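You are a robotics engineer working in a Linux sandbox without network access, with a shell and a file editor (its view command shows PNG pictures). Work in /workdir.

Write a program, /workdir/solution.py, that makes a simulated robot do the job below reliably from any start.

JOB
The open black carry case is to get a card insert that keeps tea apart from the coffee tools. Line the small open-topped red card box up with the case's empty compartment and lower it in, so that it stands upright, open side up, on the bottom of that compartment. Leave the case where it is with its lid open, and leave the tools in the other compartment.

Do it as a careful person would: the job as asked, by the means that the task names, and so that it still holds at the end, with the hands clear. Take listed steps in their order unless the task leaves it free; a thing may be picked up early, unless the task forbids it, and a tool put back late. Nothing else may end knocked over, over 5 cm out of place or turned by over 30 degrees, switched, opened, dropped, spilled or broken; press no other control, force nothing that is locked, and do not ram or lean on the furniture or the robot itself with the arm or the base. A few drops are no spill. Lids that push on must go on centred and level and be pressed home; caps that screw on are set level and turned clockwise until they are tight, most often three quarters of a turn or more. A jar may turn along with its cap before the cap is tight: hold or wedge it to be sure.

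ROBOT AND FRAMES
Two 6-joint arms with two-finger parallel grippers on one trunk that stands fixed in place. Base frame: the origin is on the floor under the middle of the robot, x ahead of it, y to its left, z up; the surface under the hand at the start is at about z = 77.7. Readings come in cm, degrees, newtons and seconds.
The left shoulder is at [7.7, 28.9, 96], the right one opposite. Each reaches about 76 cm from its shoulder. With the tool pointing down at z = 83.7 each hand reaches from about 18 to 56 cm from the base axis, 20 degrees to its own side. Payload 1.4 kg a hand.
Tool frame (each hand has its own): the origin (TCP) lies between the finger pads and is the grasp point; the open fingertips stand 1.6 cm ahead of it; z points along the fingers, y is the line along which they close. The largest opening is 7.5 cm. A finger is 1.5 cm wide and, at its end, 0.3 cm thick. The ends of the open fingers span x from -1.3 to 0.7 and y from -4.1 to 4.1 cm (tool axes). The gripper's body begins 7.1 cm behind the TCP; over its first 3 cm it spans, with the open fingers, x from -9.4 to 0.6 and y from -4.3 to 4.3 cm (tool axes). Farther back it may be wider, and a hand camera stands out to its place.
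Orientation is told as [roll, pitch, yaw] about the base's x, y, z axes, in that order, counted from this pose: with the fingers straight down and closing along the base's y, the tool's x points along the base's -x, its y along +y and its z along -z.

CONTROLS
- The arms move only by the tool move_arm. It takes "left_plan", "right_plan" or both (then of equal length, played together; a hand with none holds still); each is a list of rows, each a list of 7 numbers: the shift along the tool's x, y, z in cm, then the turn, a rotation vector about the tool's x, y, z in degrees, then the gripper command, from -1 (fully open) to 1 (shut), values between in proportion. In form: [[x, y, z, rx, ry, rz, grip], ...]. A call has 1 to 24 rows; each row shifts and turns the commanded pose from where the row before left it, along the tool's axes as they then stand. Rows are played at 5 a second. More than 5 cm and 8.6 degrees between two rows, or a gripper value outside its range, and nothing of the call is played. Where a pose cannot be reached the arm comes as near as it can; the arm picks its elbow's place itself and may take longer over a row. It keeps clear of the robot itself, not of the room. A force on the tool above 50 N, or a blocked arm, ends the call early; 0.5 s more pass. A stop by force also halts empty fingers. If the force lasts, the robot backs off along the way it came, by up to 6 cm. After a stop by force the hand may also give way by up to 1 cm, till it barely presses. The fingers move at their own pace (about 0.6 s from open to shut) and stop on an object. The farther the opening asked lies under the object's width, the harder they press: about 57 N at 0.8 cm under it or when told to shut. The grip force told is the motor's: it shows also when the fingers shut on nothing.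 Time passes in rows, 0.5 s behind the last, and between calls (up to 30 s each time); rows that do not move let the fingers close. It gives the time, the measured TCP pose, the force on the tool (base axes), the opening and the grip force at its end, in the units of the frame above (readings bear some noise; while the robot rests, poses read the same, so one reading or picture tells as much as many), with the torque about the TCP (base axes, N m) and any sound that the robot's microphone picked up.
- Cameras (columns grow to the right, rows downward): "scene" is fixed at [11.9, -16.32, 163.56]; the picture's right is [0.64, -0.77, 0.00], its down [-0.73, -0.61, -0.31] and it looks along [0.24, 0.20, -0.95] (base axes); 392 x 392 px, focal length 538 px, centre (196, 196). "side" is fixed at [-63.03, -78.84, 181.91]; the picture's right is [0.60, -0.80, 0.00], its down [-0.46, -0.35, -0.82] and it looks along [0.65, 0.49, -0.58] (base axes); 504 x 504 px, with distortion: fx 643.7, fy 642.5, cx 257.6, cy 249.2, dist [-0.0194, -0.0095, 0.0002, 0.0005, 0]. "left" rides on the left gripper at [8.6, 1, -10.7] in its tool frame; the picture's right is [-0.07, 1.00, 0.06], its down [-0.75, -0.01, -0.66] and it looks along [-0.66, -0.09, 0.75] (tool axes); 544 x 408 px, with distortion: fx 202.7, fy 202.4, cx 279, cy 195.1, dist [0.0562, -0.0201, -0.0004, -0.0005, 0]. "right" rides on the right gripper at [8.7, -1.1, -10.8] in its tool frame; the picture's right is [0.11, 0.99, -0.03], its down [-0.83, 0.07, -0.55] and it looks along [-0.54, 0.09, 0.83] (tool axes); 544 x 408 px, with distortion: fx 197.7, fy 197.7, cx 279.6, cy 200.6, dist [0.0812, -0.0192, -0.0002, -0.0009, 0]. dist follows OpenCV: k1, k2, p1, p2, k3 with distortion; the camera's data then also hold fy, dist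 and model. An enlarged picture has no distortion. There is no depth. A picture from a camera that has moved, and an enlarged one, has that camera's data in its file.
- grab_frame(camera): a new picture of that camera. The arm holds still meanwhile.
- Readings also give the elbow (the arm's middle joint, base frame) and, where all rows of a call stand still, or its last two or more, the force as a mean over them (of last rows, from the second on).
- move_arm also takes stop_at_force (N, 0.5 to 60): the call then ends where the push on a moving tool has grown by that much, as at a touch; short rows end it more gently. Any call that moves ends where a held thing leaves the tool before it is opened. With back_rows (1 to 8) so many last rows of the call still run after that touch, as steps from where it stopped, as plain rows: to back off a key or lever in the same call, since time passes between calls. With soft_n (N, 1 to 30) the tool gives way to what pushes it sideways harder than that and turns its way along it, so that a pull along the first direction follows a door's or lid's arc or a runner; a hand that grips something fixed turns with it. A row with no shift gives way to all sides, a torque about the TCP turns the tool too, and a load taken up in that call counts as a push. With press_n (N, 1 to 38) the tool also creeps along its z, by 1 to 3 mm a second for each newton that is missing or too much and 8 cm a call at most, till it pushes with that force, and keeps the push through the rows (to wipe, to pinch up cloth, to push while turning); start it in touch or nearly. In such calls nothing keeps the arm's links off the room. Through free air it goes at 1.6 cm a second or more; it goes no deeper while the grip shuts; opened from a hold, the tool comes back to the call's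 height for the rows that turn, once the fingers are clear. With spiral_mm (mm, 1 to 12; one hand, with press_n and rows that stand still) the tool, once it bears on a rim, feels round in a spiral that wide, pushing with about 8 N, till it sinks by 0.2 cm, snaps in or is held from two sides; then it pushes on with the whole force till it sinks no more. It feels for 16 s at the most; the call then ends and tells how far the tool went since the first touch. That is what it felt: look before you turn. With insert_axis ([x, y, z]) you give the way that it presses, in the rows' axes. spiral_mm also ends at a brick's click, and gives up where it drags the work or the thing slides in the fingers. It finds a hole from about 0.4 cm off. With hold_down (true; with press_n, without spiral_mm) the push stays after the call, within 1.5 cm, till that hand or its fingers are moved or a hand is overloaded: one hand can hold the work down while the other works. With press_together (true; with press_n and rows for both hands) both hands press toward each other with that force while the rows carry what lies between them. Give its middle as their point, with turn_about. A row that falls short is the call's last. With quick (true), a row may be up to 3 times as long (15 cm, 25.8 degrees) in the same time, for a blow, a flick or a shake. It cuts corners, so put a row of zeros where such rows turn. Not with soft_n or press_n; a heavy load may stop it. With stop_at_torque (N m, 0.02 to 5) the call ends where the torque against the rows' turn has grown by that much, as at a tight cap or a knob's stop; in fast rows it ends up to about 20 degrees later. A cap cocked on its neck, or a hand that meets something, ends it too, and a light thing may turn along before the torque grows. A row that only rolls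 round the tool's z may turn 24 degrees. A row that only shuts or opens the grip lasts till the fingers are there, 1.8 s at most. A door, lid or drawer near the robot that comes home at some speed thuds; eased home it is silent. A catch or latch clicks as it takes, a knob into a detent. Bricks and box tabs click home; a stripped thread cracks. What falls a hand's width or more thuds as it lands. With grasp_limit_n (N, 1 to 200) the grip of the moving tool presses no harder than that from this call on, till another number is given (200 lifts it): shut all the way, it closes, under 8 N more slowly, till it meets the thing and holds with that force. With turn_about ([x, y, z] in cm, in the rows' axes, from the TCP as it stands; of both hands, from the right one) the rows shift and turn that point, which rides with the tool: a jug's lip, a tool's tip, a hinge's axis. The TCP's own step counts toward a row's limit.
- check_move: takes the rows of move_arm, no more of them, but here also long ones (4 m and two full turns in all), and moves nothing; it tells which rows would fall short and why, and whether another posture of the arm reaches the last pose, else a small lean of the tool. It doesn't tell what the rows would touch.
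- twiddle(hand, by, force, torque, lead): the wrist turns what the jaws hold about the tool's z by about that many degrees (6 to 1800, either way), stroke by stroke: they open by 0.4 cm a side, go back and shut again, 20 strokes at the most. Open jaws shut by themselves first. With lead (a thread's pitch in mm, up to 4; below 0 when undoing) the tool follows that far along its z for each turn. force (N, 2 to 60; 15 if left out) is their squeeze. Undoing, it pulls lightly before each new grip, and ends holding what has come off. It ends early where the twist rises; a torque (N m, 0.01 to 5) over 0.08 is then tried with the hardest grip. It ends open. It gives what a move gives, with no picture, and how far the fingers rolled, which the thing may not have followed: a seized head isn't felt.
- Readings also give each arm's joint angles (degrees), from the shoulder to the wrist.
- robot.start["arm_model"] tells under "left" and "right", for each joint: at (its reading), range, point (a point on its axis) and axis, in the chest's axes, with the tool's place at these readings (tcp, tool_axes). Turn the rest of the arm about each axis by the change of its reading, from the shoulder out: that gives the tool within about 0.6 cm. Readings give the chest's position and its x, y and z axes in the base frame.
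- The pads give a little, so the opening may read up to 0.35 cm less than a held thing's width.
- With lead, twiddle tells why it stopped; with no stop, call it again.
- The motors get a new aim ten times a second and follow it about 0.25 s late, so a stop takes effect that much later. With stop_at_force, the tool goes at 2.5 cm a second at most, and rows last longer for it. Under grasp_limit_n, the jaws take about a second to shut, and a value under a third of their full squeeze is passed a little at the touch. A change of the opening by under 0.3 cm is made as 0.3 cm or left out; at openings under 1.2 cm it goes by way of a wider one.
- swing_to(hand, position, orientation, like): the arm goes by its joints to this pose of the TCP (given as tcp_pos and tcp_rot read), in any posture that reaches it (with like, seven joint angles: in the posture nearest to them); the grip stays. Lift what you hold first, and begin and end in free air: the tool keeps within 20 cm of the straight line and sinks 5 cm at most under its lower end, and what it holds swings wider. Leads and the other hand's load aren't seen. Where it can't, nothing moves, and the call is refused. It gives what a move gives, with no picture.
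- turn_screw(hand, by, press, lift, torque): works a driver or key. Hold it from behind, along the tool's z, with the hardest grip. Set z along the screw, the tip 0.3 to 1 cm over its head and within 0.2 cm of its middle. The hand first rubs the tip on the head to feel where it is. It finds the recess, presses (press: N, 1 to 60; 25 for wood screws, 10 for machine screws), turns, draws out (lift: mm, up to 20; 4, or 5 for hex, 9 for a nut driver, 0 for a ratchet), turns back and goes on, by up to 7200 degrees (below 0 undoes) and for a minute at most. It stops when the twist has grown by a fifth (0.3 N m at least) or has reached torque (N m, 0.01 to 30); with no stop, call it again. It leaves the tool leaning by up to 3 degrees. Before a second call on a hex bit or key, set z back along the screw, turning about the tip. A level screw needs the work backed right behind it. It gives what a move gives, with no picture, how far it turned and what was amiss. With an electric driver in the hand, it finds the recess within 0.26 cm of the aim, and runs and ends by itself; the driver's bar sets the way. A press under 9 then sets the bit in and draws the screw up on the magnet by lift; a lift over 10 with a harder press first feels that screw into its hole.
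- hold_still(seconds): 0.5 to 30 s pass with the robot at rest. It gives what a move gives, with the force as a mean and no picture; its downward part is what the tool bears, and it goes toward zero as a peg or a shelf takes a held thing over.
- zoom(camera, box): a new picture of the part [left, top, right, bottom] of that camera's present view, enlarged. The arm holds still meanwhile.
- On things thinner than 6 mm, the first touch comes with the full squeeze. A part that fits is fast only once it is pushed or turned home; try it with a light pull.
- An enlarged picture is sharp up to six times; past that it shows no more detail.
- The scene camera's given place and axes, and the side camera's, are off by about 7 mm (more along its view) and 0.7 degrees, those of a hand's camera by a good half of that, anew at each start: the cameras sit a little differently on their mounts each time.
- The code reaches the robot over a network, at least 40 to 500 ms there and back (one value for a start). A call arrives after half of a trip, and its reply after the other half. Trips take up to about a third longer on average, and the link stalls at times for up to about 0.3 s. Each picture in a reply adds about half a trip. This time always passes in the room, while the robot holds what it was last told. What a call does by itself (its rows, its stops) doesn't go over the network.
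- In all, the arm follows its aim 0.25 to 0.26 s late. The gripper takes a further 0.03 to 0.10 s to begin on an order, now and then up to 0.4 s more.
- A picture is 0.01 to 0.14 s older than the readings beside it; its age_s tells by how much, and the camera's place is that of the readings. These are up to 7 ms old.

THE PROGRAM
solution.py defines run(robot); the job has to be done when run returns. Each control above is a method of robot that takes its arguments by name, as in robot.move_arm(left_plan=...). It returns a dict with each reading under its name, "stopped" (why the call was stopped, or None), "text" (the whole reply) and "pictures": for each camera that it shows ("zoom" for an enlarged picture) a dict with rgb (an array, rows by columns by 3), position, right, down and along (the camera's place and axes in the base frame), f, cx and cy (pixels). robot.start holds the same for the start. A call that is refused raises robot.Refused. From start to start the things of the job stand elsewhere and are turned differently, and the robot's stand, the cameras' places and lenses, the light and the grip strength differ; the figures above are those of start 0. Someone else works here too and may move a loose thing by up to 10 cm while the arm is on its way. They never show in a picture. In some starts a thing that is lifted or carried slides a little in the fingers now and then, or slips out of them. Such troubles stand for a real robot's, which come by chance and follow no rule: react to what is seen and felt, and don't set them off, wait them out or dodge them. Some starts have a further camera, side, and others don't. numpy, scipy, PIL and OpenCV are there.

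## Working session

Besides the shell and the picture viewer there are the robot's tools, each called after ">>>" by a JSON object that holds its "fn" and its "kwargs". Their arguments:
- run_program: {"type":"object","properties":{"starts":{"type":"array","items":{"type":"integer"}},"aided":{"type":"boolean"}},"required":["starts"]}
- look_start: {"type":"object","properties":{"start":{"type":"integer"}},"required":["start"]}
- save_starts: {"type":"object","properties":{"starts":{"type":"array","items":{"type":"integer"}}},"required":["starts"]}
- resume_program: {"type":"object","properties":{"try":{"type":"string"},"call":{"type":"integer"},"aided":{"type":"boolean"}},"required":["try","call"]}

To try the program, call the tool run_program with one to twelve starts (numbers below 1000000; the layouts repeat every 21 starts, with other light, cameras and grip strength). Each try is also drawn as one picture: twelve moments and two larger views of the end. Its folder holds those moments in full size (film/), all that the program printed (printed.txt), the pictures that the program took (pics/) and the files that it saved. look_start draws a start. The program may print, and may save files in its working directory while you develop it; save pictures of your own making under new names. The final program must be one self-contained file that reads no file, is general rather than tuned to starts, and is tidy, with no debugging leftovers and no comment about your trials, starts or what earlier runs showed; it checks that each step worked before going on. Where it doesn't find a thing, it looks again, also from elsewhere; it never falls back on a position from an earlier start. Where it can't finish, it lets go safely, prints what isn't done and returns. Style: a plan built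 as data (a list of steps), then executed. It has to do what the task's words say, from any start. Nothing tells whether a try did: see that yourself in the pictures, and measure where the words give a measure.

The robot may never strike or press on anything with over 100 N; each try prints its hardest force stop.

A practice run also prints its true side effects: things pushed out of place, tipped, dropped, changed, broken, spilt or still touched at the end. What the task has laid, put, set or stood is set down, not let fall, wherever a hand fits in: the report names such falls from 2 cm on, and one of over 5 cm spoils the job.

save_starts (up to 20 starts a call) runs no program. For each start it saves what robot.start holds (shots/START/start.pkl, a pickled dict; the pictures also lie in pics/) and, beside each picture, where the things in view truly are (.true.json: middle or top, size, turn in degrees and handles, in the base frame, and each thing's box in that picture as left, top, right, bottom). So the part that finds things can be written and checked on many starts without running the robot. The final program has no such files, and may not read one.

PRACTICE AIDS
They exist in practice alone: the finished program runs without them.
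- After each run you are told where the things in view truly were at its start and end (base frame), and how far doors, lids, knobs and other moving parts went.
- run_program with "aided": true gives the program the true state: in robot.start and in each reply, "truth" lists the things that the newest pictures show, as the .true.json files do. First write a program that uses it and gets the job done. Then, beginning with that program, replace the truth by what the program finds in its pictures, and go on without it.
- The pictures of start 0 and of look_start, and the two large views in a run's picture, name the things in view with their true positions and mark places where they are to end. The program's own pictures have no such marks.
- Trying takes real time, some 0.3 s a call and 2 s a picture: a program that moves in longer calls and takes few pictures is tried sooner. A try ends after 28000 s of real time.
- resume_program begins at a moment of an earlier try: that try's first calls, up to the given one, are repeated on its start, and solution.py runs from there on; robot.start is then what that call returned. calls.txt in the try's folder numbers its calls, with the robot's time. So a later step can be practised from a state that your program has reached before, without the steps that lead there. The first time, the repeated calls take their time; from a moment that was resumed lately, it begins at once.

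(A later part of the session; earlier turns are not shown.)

>>> {"fn": "run_program", "kwargs": {"starts": [100,101,102,103,104,105,106,107,108,109,110]}}

```text
start 100: the program ran to its end; ended at 95 s after 60 calls; force stops 0; side effects: none; picture: runs/018_start100/film.png
truly, at the start (base frame, cm): tea box middle [52.2, -9.3, 82.6], turned -176.0 degrees; carry case right compartment top [60.6, 13.3, 79.3], turned -103.0 degrees; zip slider middle [53.7, 35.7, 83.2], slid to 24.12 (shut 0.0, open 24.1); carry case middle [62.5, 21.2, 81.2], turned -103.0 degrees; coffee scoop middle [60.3, 29.6, 80.6], turned -96.0 degrees; golden syrup bottle flip lid middle [73.1, -11.0, 96.6], turned to -0.0 degrees (shut 0.0, open 150.0); dosing funnel middle [68.0, 28.4, 81.2], turned -101.0 degrees; golden syrup bottle middle [73.1, -11.0, 87.3], turned 101.0 degrees
truly, at the end (base frame, cm): tea box middle [60.6, 13.6, 83.4], turned 166.0 degrees; carry case right compartment top [60.6, 13.3, 79.3], turned -103.0 degrees; zip slider middle [53.7, 35.7, 83.2], slid to 24.12 (shut 0.0, open 24.1); glass carafe middle [55.3, -51.2, 87.4], turned -126.0 degrees
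truly, parts that move: zip slider slides from 0 (shut) to 241 (open) mm: 241.2 at the start, 241.2 to 241.2 on the way, 241.2 at the end; golden syrup bottle flip lid turns from 0 (shut) to 150 (open) degrees: -0 at the start, -0 to -0 on the way, -0 at the end; case lid turns from 0 (shut) to 105 (open) degrees: 105 at the start, 105 to 105 on the way, 105 at the end; press lever turns from 0 (shut) to 110 (open) degrees: -0 at the start, -0 to -0 on the way, -0 at the end; press piston slides from -1 (shut) to 89 (open) mm: -0 at the start, -0 to -0 on the way, -0 at the end; dial turns from 0 (shut) to 355 (open) degrees: 0 at the start, 0 to 0 on the way, 0 at the end
Done: the box stands upright in the empty compartment.

start 101: the program ran to its end; ended at 109 s after 63 calls; force stops 0; side effects: none; picture: runs/018_start101/film.png
truly, at the start (base frame, cm): tea box middle [39.0, 3.6, 83.7], turned -56.0 degrees; carry case right compartment top [50.0, 30.2, 80.5], turned 0.0 degrees; dosing funnel middle [33.5, 33.8, 82.3], turned 3.0 degrees; coffee scoop middle [34.1, 25.9, 81.6], turned 8.0 degrees; zip slider middle [29.7, 18.1, 84.4], slid to 24.35 (shut 0.0, open 24.3); case lid middle [41.8, 47.1, 95.1], turned to 105.0 degrees (shut 0.0, open 105.0); carry case middle [41.9, 30.2, 82.3], turned 0.0 degrees; washing-up liquid middle [54.1, -18.1, 91.5], turned 82.0 degrees; glass carafe middle [45.7, -59.3, 88.6], turned -34.0 degrees; press lever middle [67.9, -29.3, 105.5], turned to -0.0 degrees (shut 0.0, open 110.0); press piston middle [71.0, -22.3, 97.6], slid to -0.0 (shut -0.1, open 9.0); brew cylinder middle [70.9, -22.7, 96.2], turned -114.0 degrees; filter basket middle [70.0, -20.2, 91.9], turned 118.0 degrees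; cut glass bowl middle [68.9, -24.9, 83.7], turned -83.0 degrees
truly, at the end (base frame, cm): tea box middle [49.6, 30.1, 84.6], turned 90.0 degrees; carry case right compartment top [50.0, 30.2, 80.5], turned 0.0 degrees; case lid middle [41.8, 47.1, 95.1], turned to 105.0 degrees (shut 0.0, open 105.0); zip slider middle [29.7, 18.1, 84.4], slid to 24.35 (shut 0.0, open 24.3); dosing funnel middle [33.5, 33.8, 82.3], turned 3.0 degrees; coffee scoop middle [34.1, 25.9, 81.6], turned 8.0 degrees; carry case middle [41.9, 30.2, 82.3], turned 0.0 degrees; washing-up liquid middle [54.1, -18.1, 91.5], turned 82.0 degrees; press lever middle [67.9, -29.3, 105.5], turned to -0.0 degrees (shut 0.0, open 110.0); glass carafe middle [45.7, -59.3, 88.6], turned -34.0 degrees
truly, parts that move: zip slider slides from 0 (shut) to 243 (open) mm: 243.5 at the start, 243.5 to 243.5 on the way, 243.5 at the end; case lid turns from 0 (shut) to 105 (open) degrees: 105 at the start, 105 to 105 on the way, 105 at the end; press lever turns from 0 (shut) to 110 (open) degrees: -0 at the start, -0 to -0 on the way, -0 at the end; press piston slides from -1 (shut) to 90 (open) mm: -0 at the start, -0 to -0 on the way, -0 at the end; mill crank turns from 0 (shut) to 360 (open) degrees: -0 at the start, -0 to -0 on the way, -0 at the end
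Done: the box stands upright in the empty compartment.

start 102: the program ran to its end; ended at 89 s after 62 calls; force stops 0; side effects: none; picture: runs/018_start102/film.png
truly, at the start (base frame, cm): tea box middle [37.2, -9.7, 73.6], turned -53.0 degrees; carry case right compartment top [53.9, 16.5, 70.7], turned 3.0 degrees; lid middle [56.7, -9.9, 88.7], turned -85.0 degrees; long life milk carton middle [56.7, -9.9, 79.4], turned -85.0 degrees; zip slider middle [36.4, 4.9, 74.2], slid to 21.57 (shut 0.0, open 21.6); case lid middle [45.9, 31.2, 83.7], turned to 105.0 degrees (shut 0.0, open 105.0); coffee scoop middle [40.0, 12.0, 71.7], turned 10.0 degrees; dosing funnel middle [39.1, 19.0, 72.2], turned 5.0 degrees; press lever middle [65.4, -26.6, 92.9], turned to -0.0 degrees (shut 0.0, open 110.0); press piston middle [68.3, -20.5, 85.9], slid to -0.0 (shut -0.1, open 8.0); carry case middle [46.7, 16.1, 72.4], turned 3.0 degrees; brew cylinder middle [68.1, -20.8, 84.7], turned -116.0 degrees; filter basket middle [67.4, -18.5, 80.8], turned 116.0 degrees; lever espresso press middle [66.5, -24.4, 82.7], turned -116.0 degrees; cut glass bowl middle [67.4, -20.5, 73.6], turned -87.0 degrees; rubber cup pad middle [68.0, -21.1, 70.8], turned -116.0 degrees
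truly, at the end (base frame, cm): tea box middle [53.7, 16.5, 74.4], turned 93.0 degrees; case lid middle [45.9, 31.2, 83.7], turned to 105.0 degrees (shut 0.0, open 105.0); lid middle [56.7, -9.9, 88.7], turned -85.0 degrees; dosing funnel middle [39.1, 19.0, 72.2], turned 5.0 degrees; press lever middle [65.4, -26.6, 92.9], turned to -0.0 degrees (shut 0.0, open 110.0); coffee scoop middle [40.0, 12.0, 71.7], turned 10.0 degrees
truly, parts that move: zip slider slides from 0 (shut) to 216 (open) mm: 215.7 at the start, 215.7 to 215.7 on the way, 215.7 at the end; case lid turns from 0 (shut) to 105 (open) degrees: 105 at the start, 105 to 105 on the way, 105 at the end; press lever turns from 0 (shut) to 110 (open) degrees: -0 at the start, -0 to -0 on the way, -0 at the end; press piston slides from -1 (shut) to 80 (open) mm: -0 at the start, -0 to -0 on the way, -0 at the end; dial turns from 0 (shut) to 355 (open) degrees: 0 at the start, 0 to 0 on the way, 0 at the end; mill crank turns from 0 (shut) to 360 (open) degrees: -0 at the start, -0 to -0 on the way, -0 at the end
Done: the box stands upright in the empty compartment.

start 103: the program ran to its end; ended at 83 s after 67 calls; force stops 0; side effects: none; picture: runs/018_start103/film.png
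truly, at the start (base frame, cm): tea box middle [51.9, -13.7, 82.2], turned -145.0 degrees; carry case right compartment top [67.1, 7.8, 79.0], turned 3.0 degrees; dosing funnel middle [50.7, 10.4, 80.6], turned 6.0 degrees; coffee scoop middle [51.8, 2.8, 80.1], turned 11.0 degrees; zip slider middle [47.9, -5.2, 82.8], slid to 23.87 (shut 0.0, open 23.9); glass carafe middle [55.7, -59.4, 87.0], turned -43.0 degrees; case lid middle [58.2, 23.9, 93.3], turned to 105.0 degrees (shut 0.0, open 105.0); carry case middle [59.1, 7.3, 80.8], turned 3.0 degrees; long spoon middle [50.9, -69.5, 78.9], turned -46.0 degrees; tamping mat middle [48.7, -78.2, 78.3], turned -103.0 degrees; coffee tamper middle [50.2, -79.1, 80.9], turned -93.0 degrees; coffee leveller middle [46.8, -84.6, 80.4], turned -93.0 degrees; cream pot lid middle [68.4, -67.5, 82.1], turned -128.0 degrees; cream pot middle [68.4, -67.5, 80.2], turned -128.0 degrees
truly, at the end (base frame, cm): tea box middle [67.4, 7.8, 83.0], turned -85.0 degrees; carry case right compartment top [67.1, 7.8, 79.0], turned 3.0 degrees; case lid middle [58.2, 23.9, 93.3], turned to 105.0 degrees (shut 0.0, open 105.0); dosing funnel middle [50.7, 10.4, 80.6], turned 6.0 degrees; zip slider middle [47.9, -5.2, 82.8], slid to 23.87 (shut 0.0, open 23.9); steel milk jug middle [56.1, 45.5, 84.1], turned 159.0 degrees
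truly, parts that move: zip slider slides from 0 (shut) to 239 (open) mm: 238.7 at the start, 238.7 to 238.7 on the way, 238.7 at the end; case lid turns from 0 (shut) to 105 (open) degrees: 105 at the start, 105 to 105 on the way, 105 at the end; press piston slides from -1 (shut) to 88 (open) mm: -0 at the start, -0 to -0 on the way, -0 at the end; press lever turns from 0 (shut) to 110 (open) degrees: -0 at the start, -0 to -0 on the way, -0 at the end; dial turns from 0 (shut) to 355 (open) degrees: 0 at the start, 0 to 0 on the way, 0 at the end; mill crank turns from 0 (shut) to 360 (open) degrees: -0 at the start, -0 to -0 on the way, -0 at the end
Done: the box stands upright in the empty compartment.

start 104: the program ran to its end; ended at 86 s after 61 calls; force stops 0; side effects: none; picture: runs/018_start104/film.png
truly, at the start (base frame, cm): tea box middle [42.3, -22.3, 73.9], turned 116.0 degrees; carry case right compartment top [47.9, 14.2, 71.1], turned 100.0 degrees; case lid middle [34.3, 4.5, 84.0], turned to 105.0 degrees (shut 0.0, open 105.0); carry case middle [49.2, 7.1, 72.7], turned 100.0 degrees; dosing funnel middle [47.2, -0.9, 72.6], turned 102.0 degrees; coffee scoop middle [54.1, 0.9, 72.2], turned 107.0 degrees; cast iron weight middle [53.7, 36.0, 76.8], turned 57.0 degrees; zip slider middle [61.6, -1.8, 74.5], slid to 21.62 (shut 0.0, open 21.6); dial middle [68.9, 33.0, 74.8], turned to 0.0 degrees (shut 0.0, open 355.0); kitchen timer middle [68.9, 33.0, 71.9], turned -112.0 degrees
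truly, at the end (base frame, cm): tea box middle [48.2, 13.9, 74.7], turned -171.0 degrees; carry case right compartment top [47.9, 14.2, 71.1], turned 100.0 degrees; case lid middle [34.3, 4.5, 84.0], turned to 105.0 degrees (shut 0.0, open 105.0)
truly, parts that move: case lid turns from 0 (shut) to 105 (open) degrees: 105 at the start, 105 to 105 on the way, 105 at the end; zip slider slides from 0 (shut) to 216 (open) mm: 216.2 at the start, 216.2 to 216.2 on the way, 216.2 at the end; dial turns from 0 (shut) to 355 (open) degrees: 0 at the start, 0 to 0 on the way, 0 at the end; press piston slides from -1 (shut) to 80 (open) mm: -0 at the start, -0 to -0 on the way, -0 at the end; press lever turns from 0 (shut) to 110 (open) degrees: -0 at the start, -0 to -0 on the way, -0 at the end; mill crank turns from 0 (shut) to 360 (open) degrees: -0 at the start, -0 to -0 on the way, -0 at the end
Done: the box stands upright in the empty compartment.

start 105: the program ran to its end; ended at 127 s after 78 calls; force stops 0; side effects: none; picture: runs/018_start105/film.png
truly, at the start (base frame, cm): tea box middle [39.4, -21.5, 81.7], turned 52.0 degrees; carry case right compartment top [40.8, 5.2, 78.5], turned -169.0 degrees; carry case middle [48.7, 6.8, 80.3], turned -169.0 degrees; case lid middle [52.0, -9.5, 92.9], turned to 105.0 degrees (shut 0.0, open 105.0); dosing funnel middle [57.5, 4.9, 80.2], turned -166.0 degrees; coffee scoop middle [55.4, 12.4, 79.6], turned -161.0 degrees; zip slider middle [58.1, 20.8, 82.3], slid to 23.93 (shut 0.0, open 23.9); press piston middle [64.8, -36.4, 95.3], slid to -0.0 (shut -0.1, open 8.9); brew cylinder middle [64.5, -36.7, 94.0], turned -124.0 degrees; dial middle [66.7, 32.8, 82.6],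 turned to 0.0 degrees (shut 0.0, open 355.0); lever espresso press middle [62.1, -40.4, 91.8], turned -125.0 degrees; kitchen timer middle [66.7, 32.8, 79.5], turned -110.0 degrees
truly, at the end (base frame, cm): tea box middle [41.3, 5.4, 82.5], turned 101.0 degrees; carry case right compartment top [40.8, 5.2, 78.5], turned -169.0 degrees; case lid middle [52.0, -9.5, 92.9], turned to 105.0 degrees (shut 0.0, open 105.0); press lever middle [60.5, -42.5, 103.1], turned to -0.0 degrees (shut 0.0, open 110.0); press piston middle [64.8, -36.4, 95.3], slid to -0.0 (shut -0.1, open 8.9); brew cylinder middle [64.5, -36.7, 94.0], turned -124.0 degrees; zip slider middle [58.1, 20.8, 82.3], slid to 23.93 (shut 0.0, open 23.9); filter basket middle [64.1, -34.1, 89.7], turned 107.0 degrees; carry case middle [48.7, 6.8, 80.3], turned -169.0 degrees
truly, parts that move: case lid turns from 0 (shut) to 105 (open) degrees: 105 at the start, 105 to 105 on the way, 105 at the end; zip slider slides from 0 (shut) to 239 (open) mm: 239.3 at the start, 239.3 to 239.3 on the way, 239.3 at the end; press piston slides from -1 (shut) to 89 (open) mm: -0 at the start, -0 to -0 on the way, -0 at the end; dial turns from 0 (shut) to 355 (open) degrees: 0 at the start, 0 to 0 on the way, 0 at the end; press lever turns from 0 (shut) to 110 (open) degrees: -0 at the start, -0 to -0 on the way, -0 at the end; mill crank turns from 0 (shut) to 360 (open) degrees: -0 at the start, -0 to -0 on the way, -0 at the end
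Could not line the fingers up with a wall of the box: the box is not where it was.
Done: the box stands upright in the empty compartment.

start 106: the program ran to its end; ended at 112 s after 64 calls; force stops 0; side effects: none; picture: runs/018_start106/film.png
truly, at the start (base frame, cm): tea box middle [41.4, -10.3, 74.9], turned -77.0 degrees; carry case right compartment top [52.9, 19.2, 71.9], turned -162.0 degrees; lid middle [63.0, -13.7, 90.5], turned -169.0 degrees; long life milk carton middle [63.0, -13.7, 80.9], turned -169.0 degrees; steel milk jug middle [52.0, -34.8, 76.8], turned -77.0 degrees; case lid middle [64.7, 6.6, 85.3], turned to 105.0 degrees (shut 0.0, open 105.0); carry case middle [60.0, 21.4, 73.6], turned -162.0 degrees; press lever middle [69.7, -32.8, 94.8], turned to -0.0 degrees (shut 0.0, open 110.0)
truly, at the end (base frame, cm): tea box middle [53.5, 19.1, 75.7], turned -72.0 degrees; carry case right compartment top [52.9, 19.2, 71.9], turned -162.0 degrees; steel milk jug middle [52.0, -34.8, 76.8], turned -77.0 degrees; lid middle [63.0, -13.7, 90.5], turned -169.0 degrees
truly, parts that move: case lid turns from 0 (shut) to 105 (open) degrees: 105 at the start, 105 to 105 on the way, 105 at the end; press lever turns from 0 (shut) to 110 (open) degrees: -0 at the start, -0 to -0 on the way, -0 at the end; press piston slides from -1 (shut) to 83 (open) mm: -0 at the start, -0 to -0 on the way, -0 at the end; dial turns from 0 (shut) to 355 (open) degrees: 0 at the start, 0 to 0 on the way, 0 at the end; mill crank turns from 0 (shut) to 360 (open) degrees: -0 at the start, -0 to -0 on the way, -0 at the end
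Done: the box stands upright in the empty compartment.

start 107: the program ran to its end; ended at 99 s after 60 calls; force stops 0; side effects: none; picture: runs/018_start107/film.png
truly, at the start (base frame, cm): tea box middle [43.3, -8.3, 74.5], turned 103.0 degrees; carry case right compartment top [45.3, 19.0, 71.5], turned -75.0 degrees; lid middle [56.4, -0.4, 80.2], turned 15.0 degrees; zip slider middle [30.0, 33.9, 75.0], slid to 21.98 (shut 0.0, open 22.0); carry case middle [43.4, 26.2, 73.2], turned -75.0 degrees; orange marmalade jar middle [56.4, -0.4, 75.6], turned 15.0 degrees; coffee scoop middle [37.9, 31.9, 72.5], turned -67.0 degrees; case lid middle [58.2, 30.2, 84.7], turned to 105.0 degrees (shut 0.0, open 105.0); dosing funnel middle [44.6, 34.4, 73.1], turned -72.0 degrees; press lever middle [69.4, -25.7, 94.1], turned to -0.0 degrees (shut 0.0, open 110.0); press piston middle [73.3, -20.1, 87.0], slid to -0.0 (shut -0.1, open 8.1); brew cylinder middle [73.1, -20.4, 85.7], turned -125.0 degrees; filter basket middle [72.7, -18.0, 81.8], turned 107.0 degrees; cut glass bowl middle [71.7, -20.7, 74.4], turned -86.0 degrees; lever espresso press middle [70.8, -23.7, 83.7], turned -126.0 degrees; glass carafe middle [59.4, -43.5, 78.8], turned -35.0 degrees
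truly, at the end (base frame, cm): tea box middle [45.4, 19.2, 75.2], turned -164.0 degrees; carry case right compartment top [45.3, 19.0, 71.5], turned -75.0 degrees; zip slider middle [30.0, 33.9, 75.0], slid to 21.98 (shut 0.0, open 22.0); case lid middle [58.2, 30.2, 84.7], turned to 105.0 degrees (shut 0.0, open 105.0); coffee scoop middle [37.9, 31.9, 72.5], turned -67.0 degrees; dosing funnel middle [44.6, 34.4, 73.1], turned -72.0 degrees; carry case middle [43.4, 26.2, 73.2], turned -75.0 degrees
truly, parts that move: zip slider slides from 0 (shut) to 220 (open) mm: 219.8 at the start, 219.8 to 219.8 on the way, 219.8 at the end; case lid turns from 0 (shut) to 105 (open) degrees: 105 at the start, 105 to 105 on the way, 105 at the end; press lever turns from 0 (shut) to 110 (open) degrees: -0 at the start, -0 to -0 on the way, -0 at the end; press piston slides from -1 (shut) to 81 (open) mm: -0 at the start, -0 to -0 on the way, -0 at the end; mill crank turns from 0 (shut) to 360 (open) degrees: -0 at the start, -0 to -0 on the way, -0 at the end
Done: the box stands upright in the empty compartment.

start 108: the program ran to its end; ended at 90 s after 65 calls; force stops 0; side effects: none; picture: runs/018_start108/film.png
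truly, at the start (base frame, cm): tea box middle [48.9, -4.9, 75.0], turned -80.0 degrees; carry case right compartment top [60.9, 27.6, 72.1], turned 18.0 degrees; dosing funnel middle [45.6, 26.0, 73.6], turned 21.0 degrees; case lid middle [49.0, 39.8, 85.3], turned to 105.0 degrees (shut 0.0, open 105.0); coffee scoop middle [48.4, 19.4, 73.0], turned 26.0 degrees; zip slider middle [46.9, 11.4, 75.6], slid to 22.03 (shut 0.0, open 22.0); carry case middle [53.9, 25.2, 73.7], turned 18.0 degrees; long spoon middle [47.7, -58.0, 71.9], turned -85.0 degrees; glass carafe middle [63.7, -47.8, 79.4], turned -68.0 degrees; tamping mat middle [53.2, -66.6, 71.4], turned -98.0 degrees; coffee tamper middle [54.8, -68.7, 73.6], turned -87.0 degrees; coffee leveller middle [52.1, -72.3, 73.5], turned -87.0 degrees; dial middle [67.6, 42.4, 75.8], turned to 0.0 degrees (shut 0.0, open 355.0); cream pot lid middle [70.4, -55.1, 74.9], turned -123.0 degrees; cream pot middle [70.4, -55.1, 73.2], turned -123.0 degrees; kitchen timer middle [67.6, 42.4, 72.9], turned -107.0 degrees
truly, at the end (base frame, cm): tea box middle [60.5, 27.7, 75.8], turned -72.0 degrees; carry case right compartment top [60.9, 27.6, 72.1], turned 18.0 degrees; case lid middle [49.0, 39.8, 85.3], turned to 105.0 degrees (shut 0.0, open 105.0); dosing funnel middle [45.6, 26.0, 73.6], turned 21.0 degrees; coffee scoop middle [48.4, 19.4, 73.0], turned 26.0 degrees; zip slider middle [46.9, 11.4, 75.6], slid to 22.03 (shut 0.0, open 22.0)
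truly, parts that move: case lid turns from 0 (shut) to 105 (open) degrees: 105 at the start, 105 to 105 on the way, 105 at the end; zip slider slides from 0 (shut) to 220 (open) mm: 220.3 at the start, 220.3 to 220.3 on the way, 220.3 at the end; dial turns from 0 (shut) to 355 (open) degrees: 0 at the start, 0 to 0 on the way, 0 at the end; press piston slides from -1 (shut) to 82 (open) mm: -0 at the start, -0 to -0 on the way, -0 at the end; press lever turns from 0 (shut) to 110 (open) degrees: -0 at the start, -0 to -0 on the way, -0 at the end
Done: the box stands upright in the empty compartment.

start 109: the program ran to its end; ended at 152 s after 78 calls; force stops 0; side effects: none; picture: runs/018_start109/film.png
truly, at the start (base frame, cm): tea box middle [41.1, -20.8, 75.5], turned -60.0 degrees; carry case right compartment top [50.0, 14.7, 72.5], turned -166.0 degrees; case lid middle [60.9, 1.4, 85.8], turned to 105.0 degrees (shut 0.0, open 105.0); carry case middle [57.3, 16.4, 74.2], turned -166.0 degrees; golden syrup bottle flip lid middle [61.9, -13.0, 88.1], turned to -0.0 degrees (shut 0.0, open 150.0); golden syrup bottle middle [61.9, -13.0, 79.7], turned 98.0 degrees; dosing funnel middle [65.5, 15.0, 74.2], turned -164.0 degrees; press piston middle [66.9, -29.0, 88.2], slid to -0.0 (shut -0.1, open 8.2); brew cylinder middle [66.7, -29.3, 86.9], turned -111.0 degrees; filter basket middle [65.8, -27.0, 82.9], turned 120.0 degrees; press lever middle [64.3, -35.4, 95.3], turned to -0.0 degrees (shut 0.0, open 110.0); coffee scoop middle [63.3, 21.9, 73.6], turned -159.0 degrees; lever espresso press middle [65.3, -33.1, 84.9], turned -112.0 degrees; zip slider middle [65.5, 29.7, 76.1], slid to 22.21 (shut 0.0, open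 22.2); cut glass bowl middle [65.2, -31.6, 75.5], turned -83.0 degrees; rubber cup pad middle [65.8, -32.1, 72.6], turned -111.0 degrees
truly, at the end (base frame, cm): tea box middle [50.6, 14.8, 76.3], turned -76.0 degrees; carry case right compartment top [50.0, 14.7, 72.5], turned -166.0 degrees; press lever middle [64.3, -35.4, 95.3], turned to -0.0 degrees (shut 0.0, open 110.0); golden syrup bottle flip lid middle [61.9, -13.0, 88.1], turned to -0.0 degrees (shut 0.0, open 150.0); glass carafe middle [42.1, -53.7, 80.0], turned -94.0 degrees
truly, parts that move: case lid turns from 0 (shut) to 105 (open) degrees: 105 at the start, 105 to 105 on the way, 105 at the end; golden syrup bottle flip lid turns from 0 (shut) to 150 (open) degrees: -0 at the start, -0 to -0 on the way, -0 at the end; press piston slides from -1 (shut) to 82 (open) mm: -0 at the start, -0 to -0 on the way, -0 at the end; press lever turns from 0 (shut) to 110 (open) degrees: -0 at the start, -0 to -0 on the way, -0 at the end; zip slider slides from 0 (shut) to 222 (open) mm: 222.1 at the start, 222.1 to 222.1 on the way, 222.1 at the end; mill crank turns from 0 (shut) to 360 (open) degrees: -0 at the start, -0 to -0 on the way, -0 at the end; dial turns from 0 (shut) to 355 (open) degrees: 0 at the start, 0 to 0 on the way, 0 at the end
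Could not line the fingers up with a wall of the box: the left hand can't reach its place.
Done: the box stands upright in the empty compartment.

start 110: the program ran to its end; ended at 83 s after 61 calls; force stops 0; side effects: none; picture: runs/018_start110/film.png
truly, at the start (base frame, cm): tea box middle [55.1, -3.7, 74.4], turned -165.0 degrees; carry case right compartment top [60.4, 21.5, 71.4], turned 13.0 degrees; case lid middle [49.8, 34.7, 84.6], turned to 105.0 degrees (shut 0.0, open 105.0); dosing funnel middle [45.2, 21.3, 73.1], turned 16.0 degrees; lid middle [52.0, -27.3, 89.7], turned -44.0 degrees; coffee scoop middle [47.3, 14.5, 72.5], turned 21.0 degrees; zip slider middle [45.1, 6.7, 74.9], slid to 21.91 (shut 0.0, open 21.9); long life milk carton middle [52.0, -27.3, 80.3], turned -44.0 degrees; carry case middle [53.3, 19.8, 73.1], turned 13.0 degrees; glass carafe middle [56.4, -49.8, 78.8], turned -70.0 degrees; long spoon middle [50.6, -61.4, 71.3], turned -46.0 degrees; tamping mat middle [50.8, -69.3, 70.8], turned -97.0 degrees; coffee tamper middle [52.3, -70.4, 73.1], turned -86.0 degrees; press lever middle [71.4, -31.1, 93.9], turned to -0.0 degrees (shut 0.0, open 110.0)
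truly, at the end (base frame, cm): tea box middle [60.9, 21.4, 75.1], turned -77.0 degrees; carry case right compartment top [60.4, 21.5, 71.4], turned 13.0 degrees; lid middle [52.0, -27.3, 89.7], turned -44.0 degrees; case lid middle [49.8, 34.7, 84.6], turned to 105.0 degrees (shut 0.0, open 105.0); long life milk carton middle [52.0, -27.3, 80.3], turned -44.0 degrees; dosing funnel middle [45.2, 21.3, 73.1], turned 16.0 degrees
truly, parts that move: case lid turns from 0 (shut) to 105 (open) degrees: 105 at the start, 105 to 105 on the way, 105 at the end; zip slider slides from 0 (shut) to 219 (open) mm: 219.1 at the start, 219.1 to 219.1 on the way, 219.1 at the end; press lever turns from 0 (shut) to 110 (open) degrees: -0 at the start, -0 to -0 on the way, -0 at the end; press piston slides from -1 (shut) to 81 (open) mm: -0 at the start, -0 to -0 on the way, -0 at the end; mill crank turns from 0 (shut) to 360 (open) degrees: -0 at the start, -0 to -0 on the way, -0 at the end; dial turns from 0 (shut) to 355 (open) degrees: 0 at the start, 0 to 0 on the way, 0 at the end
Done: the box stands upright in the empty compartment.
```

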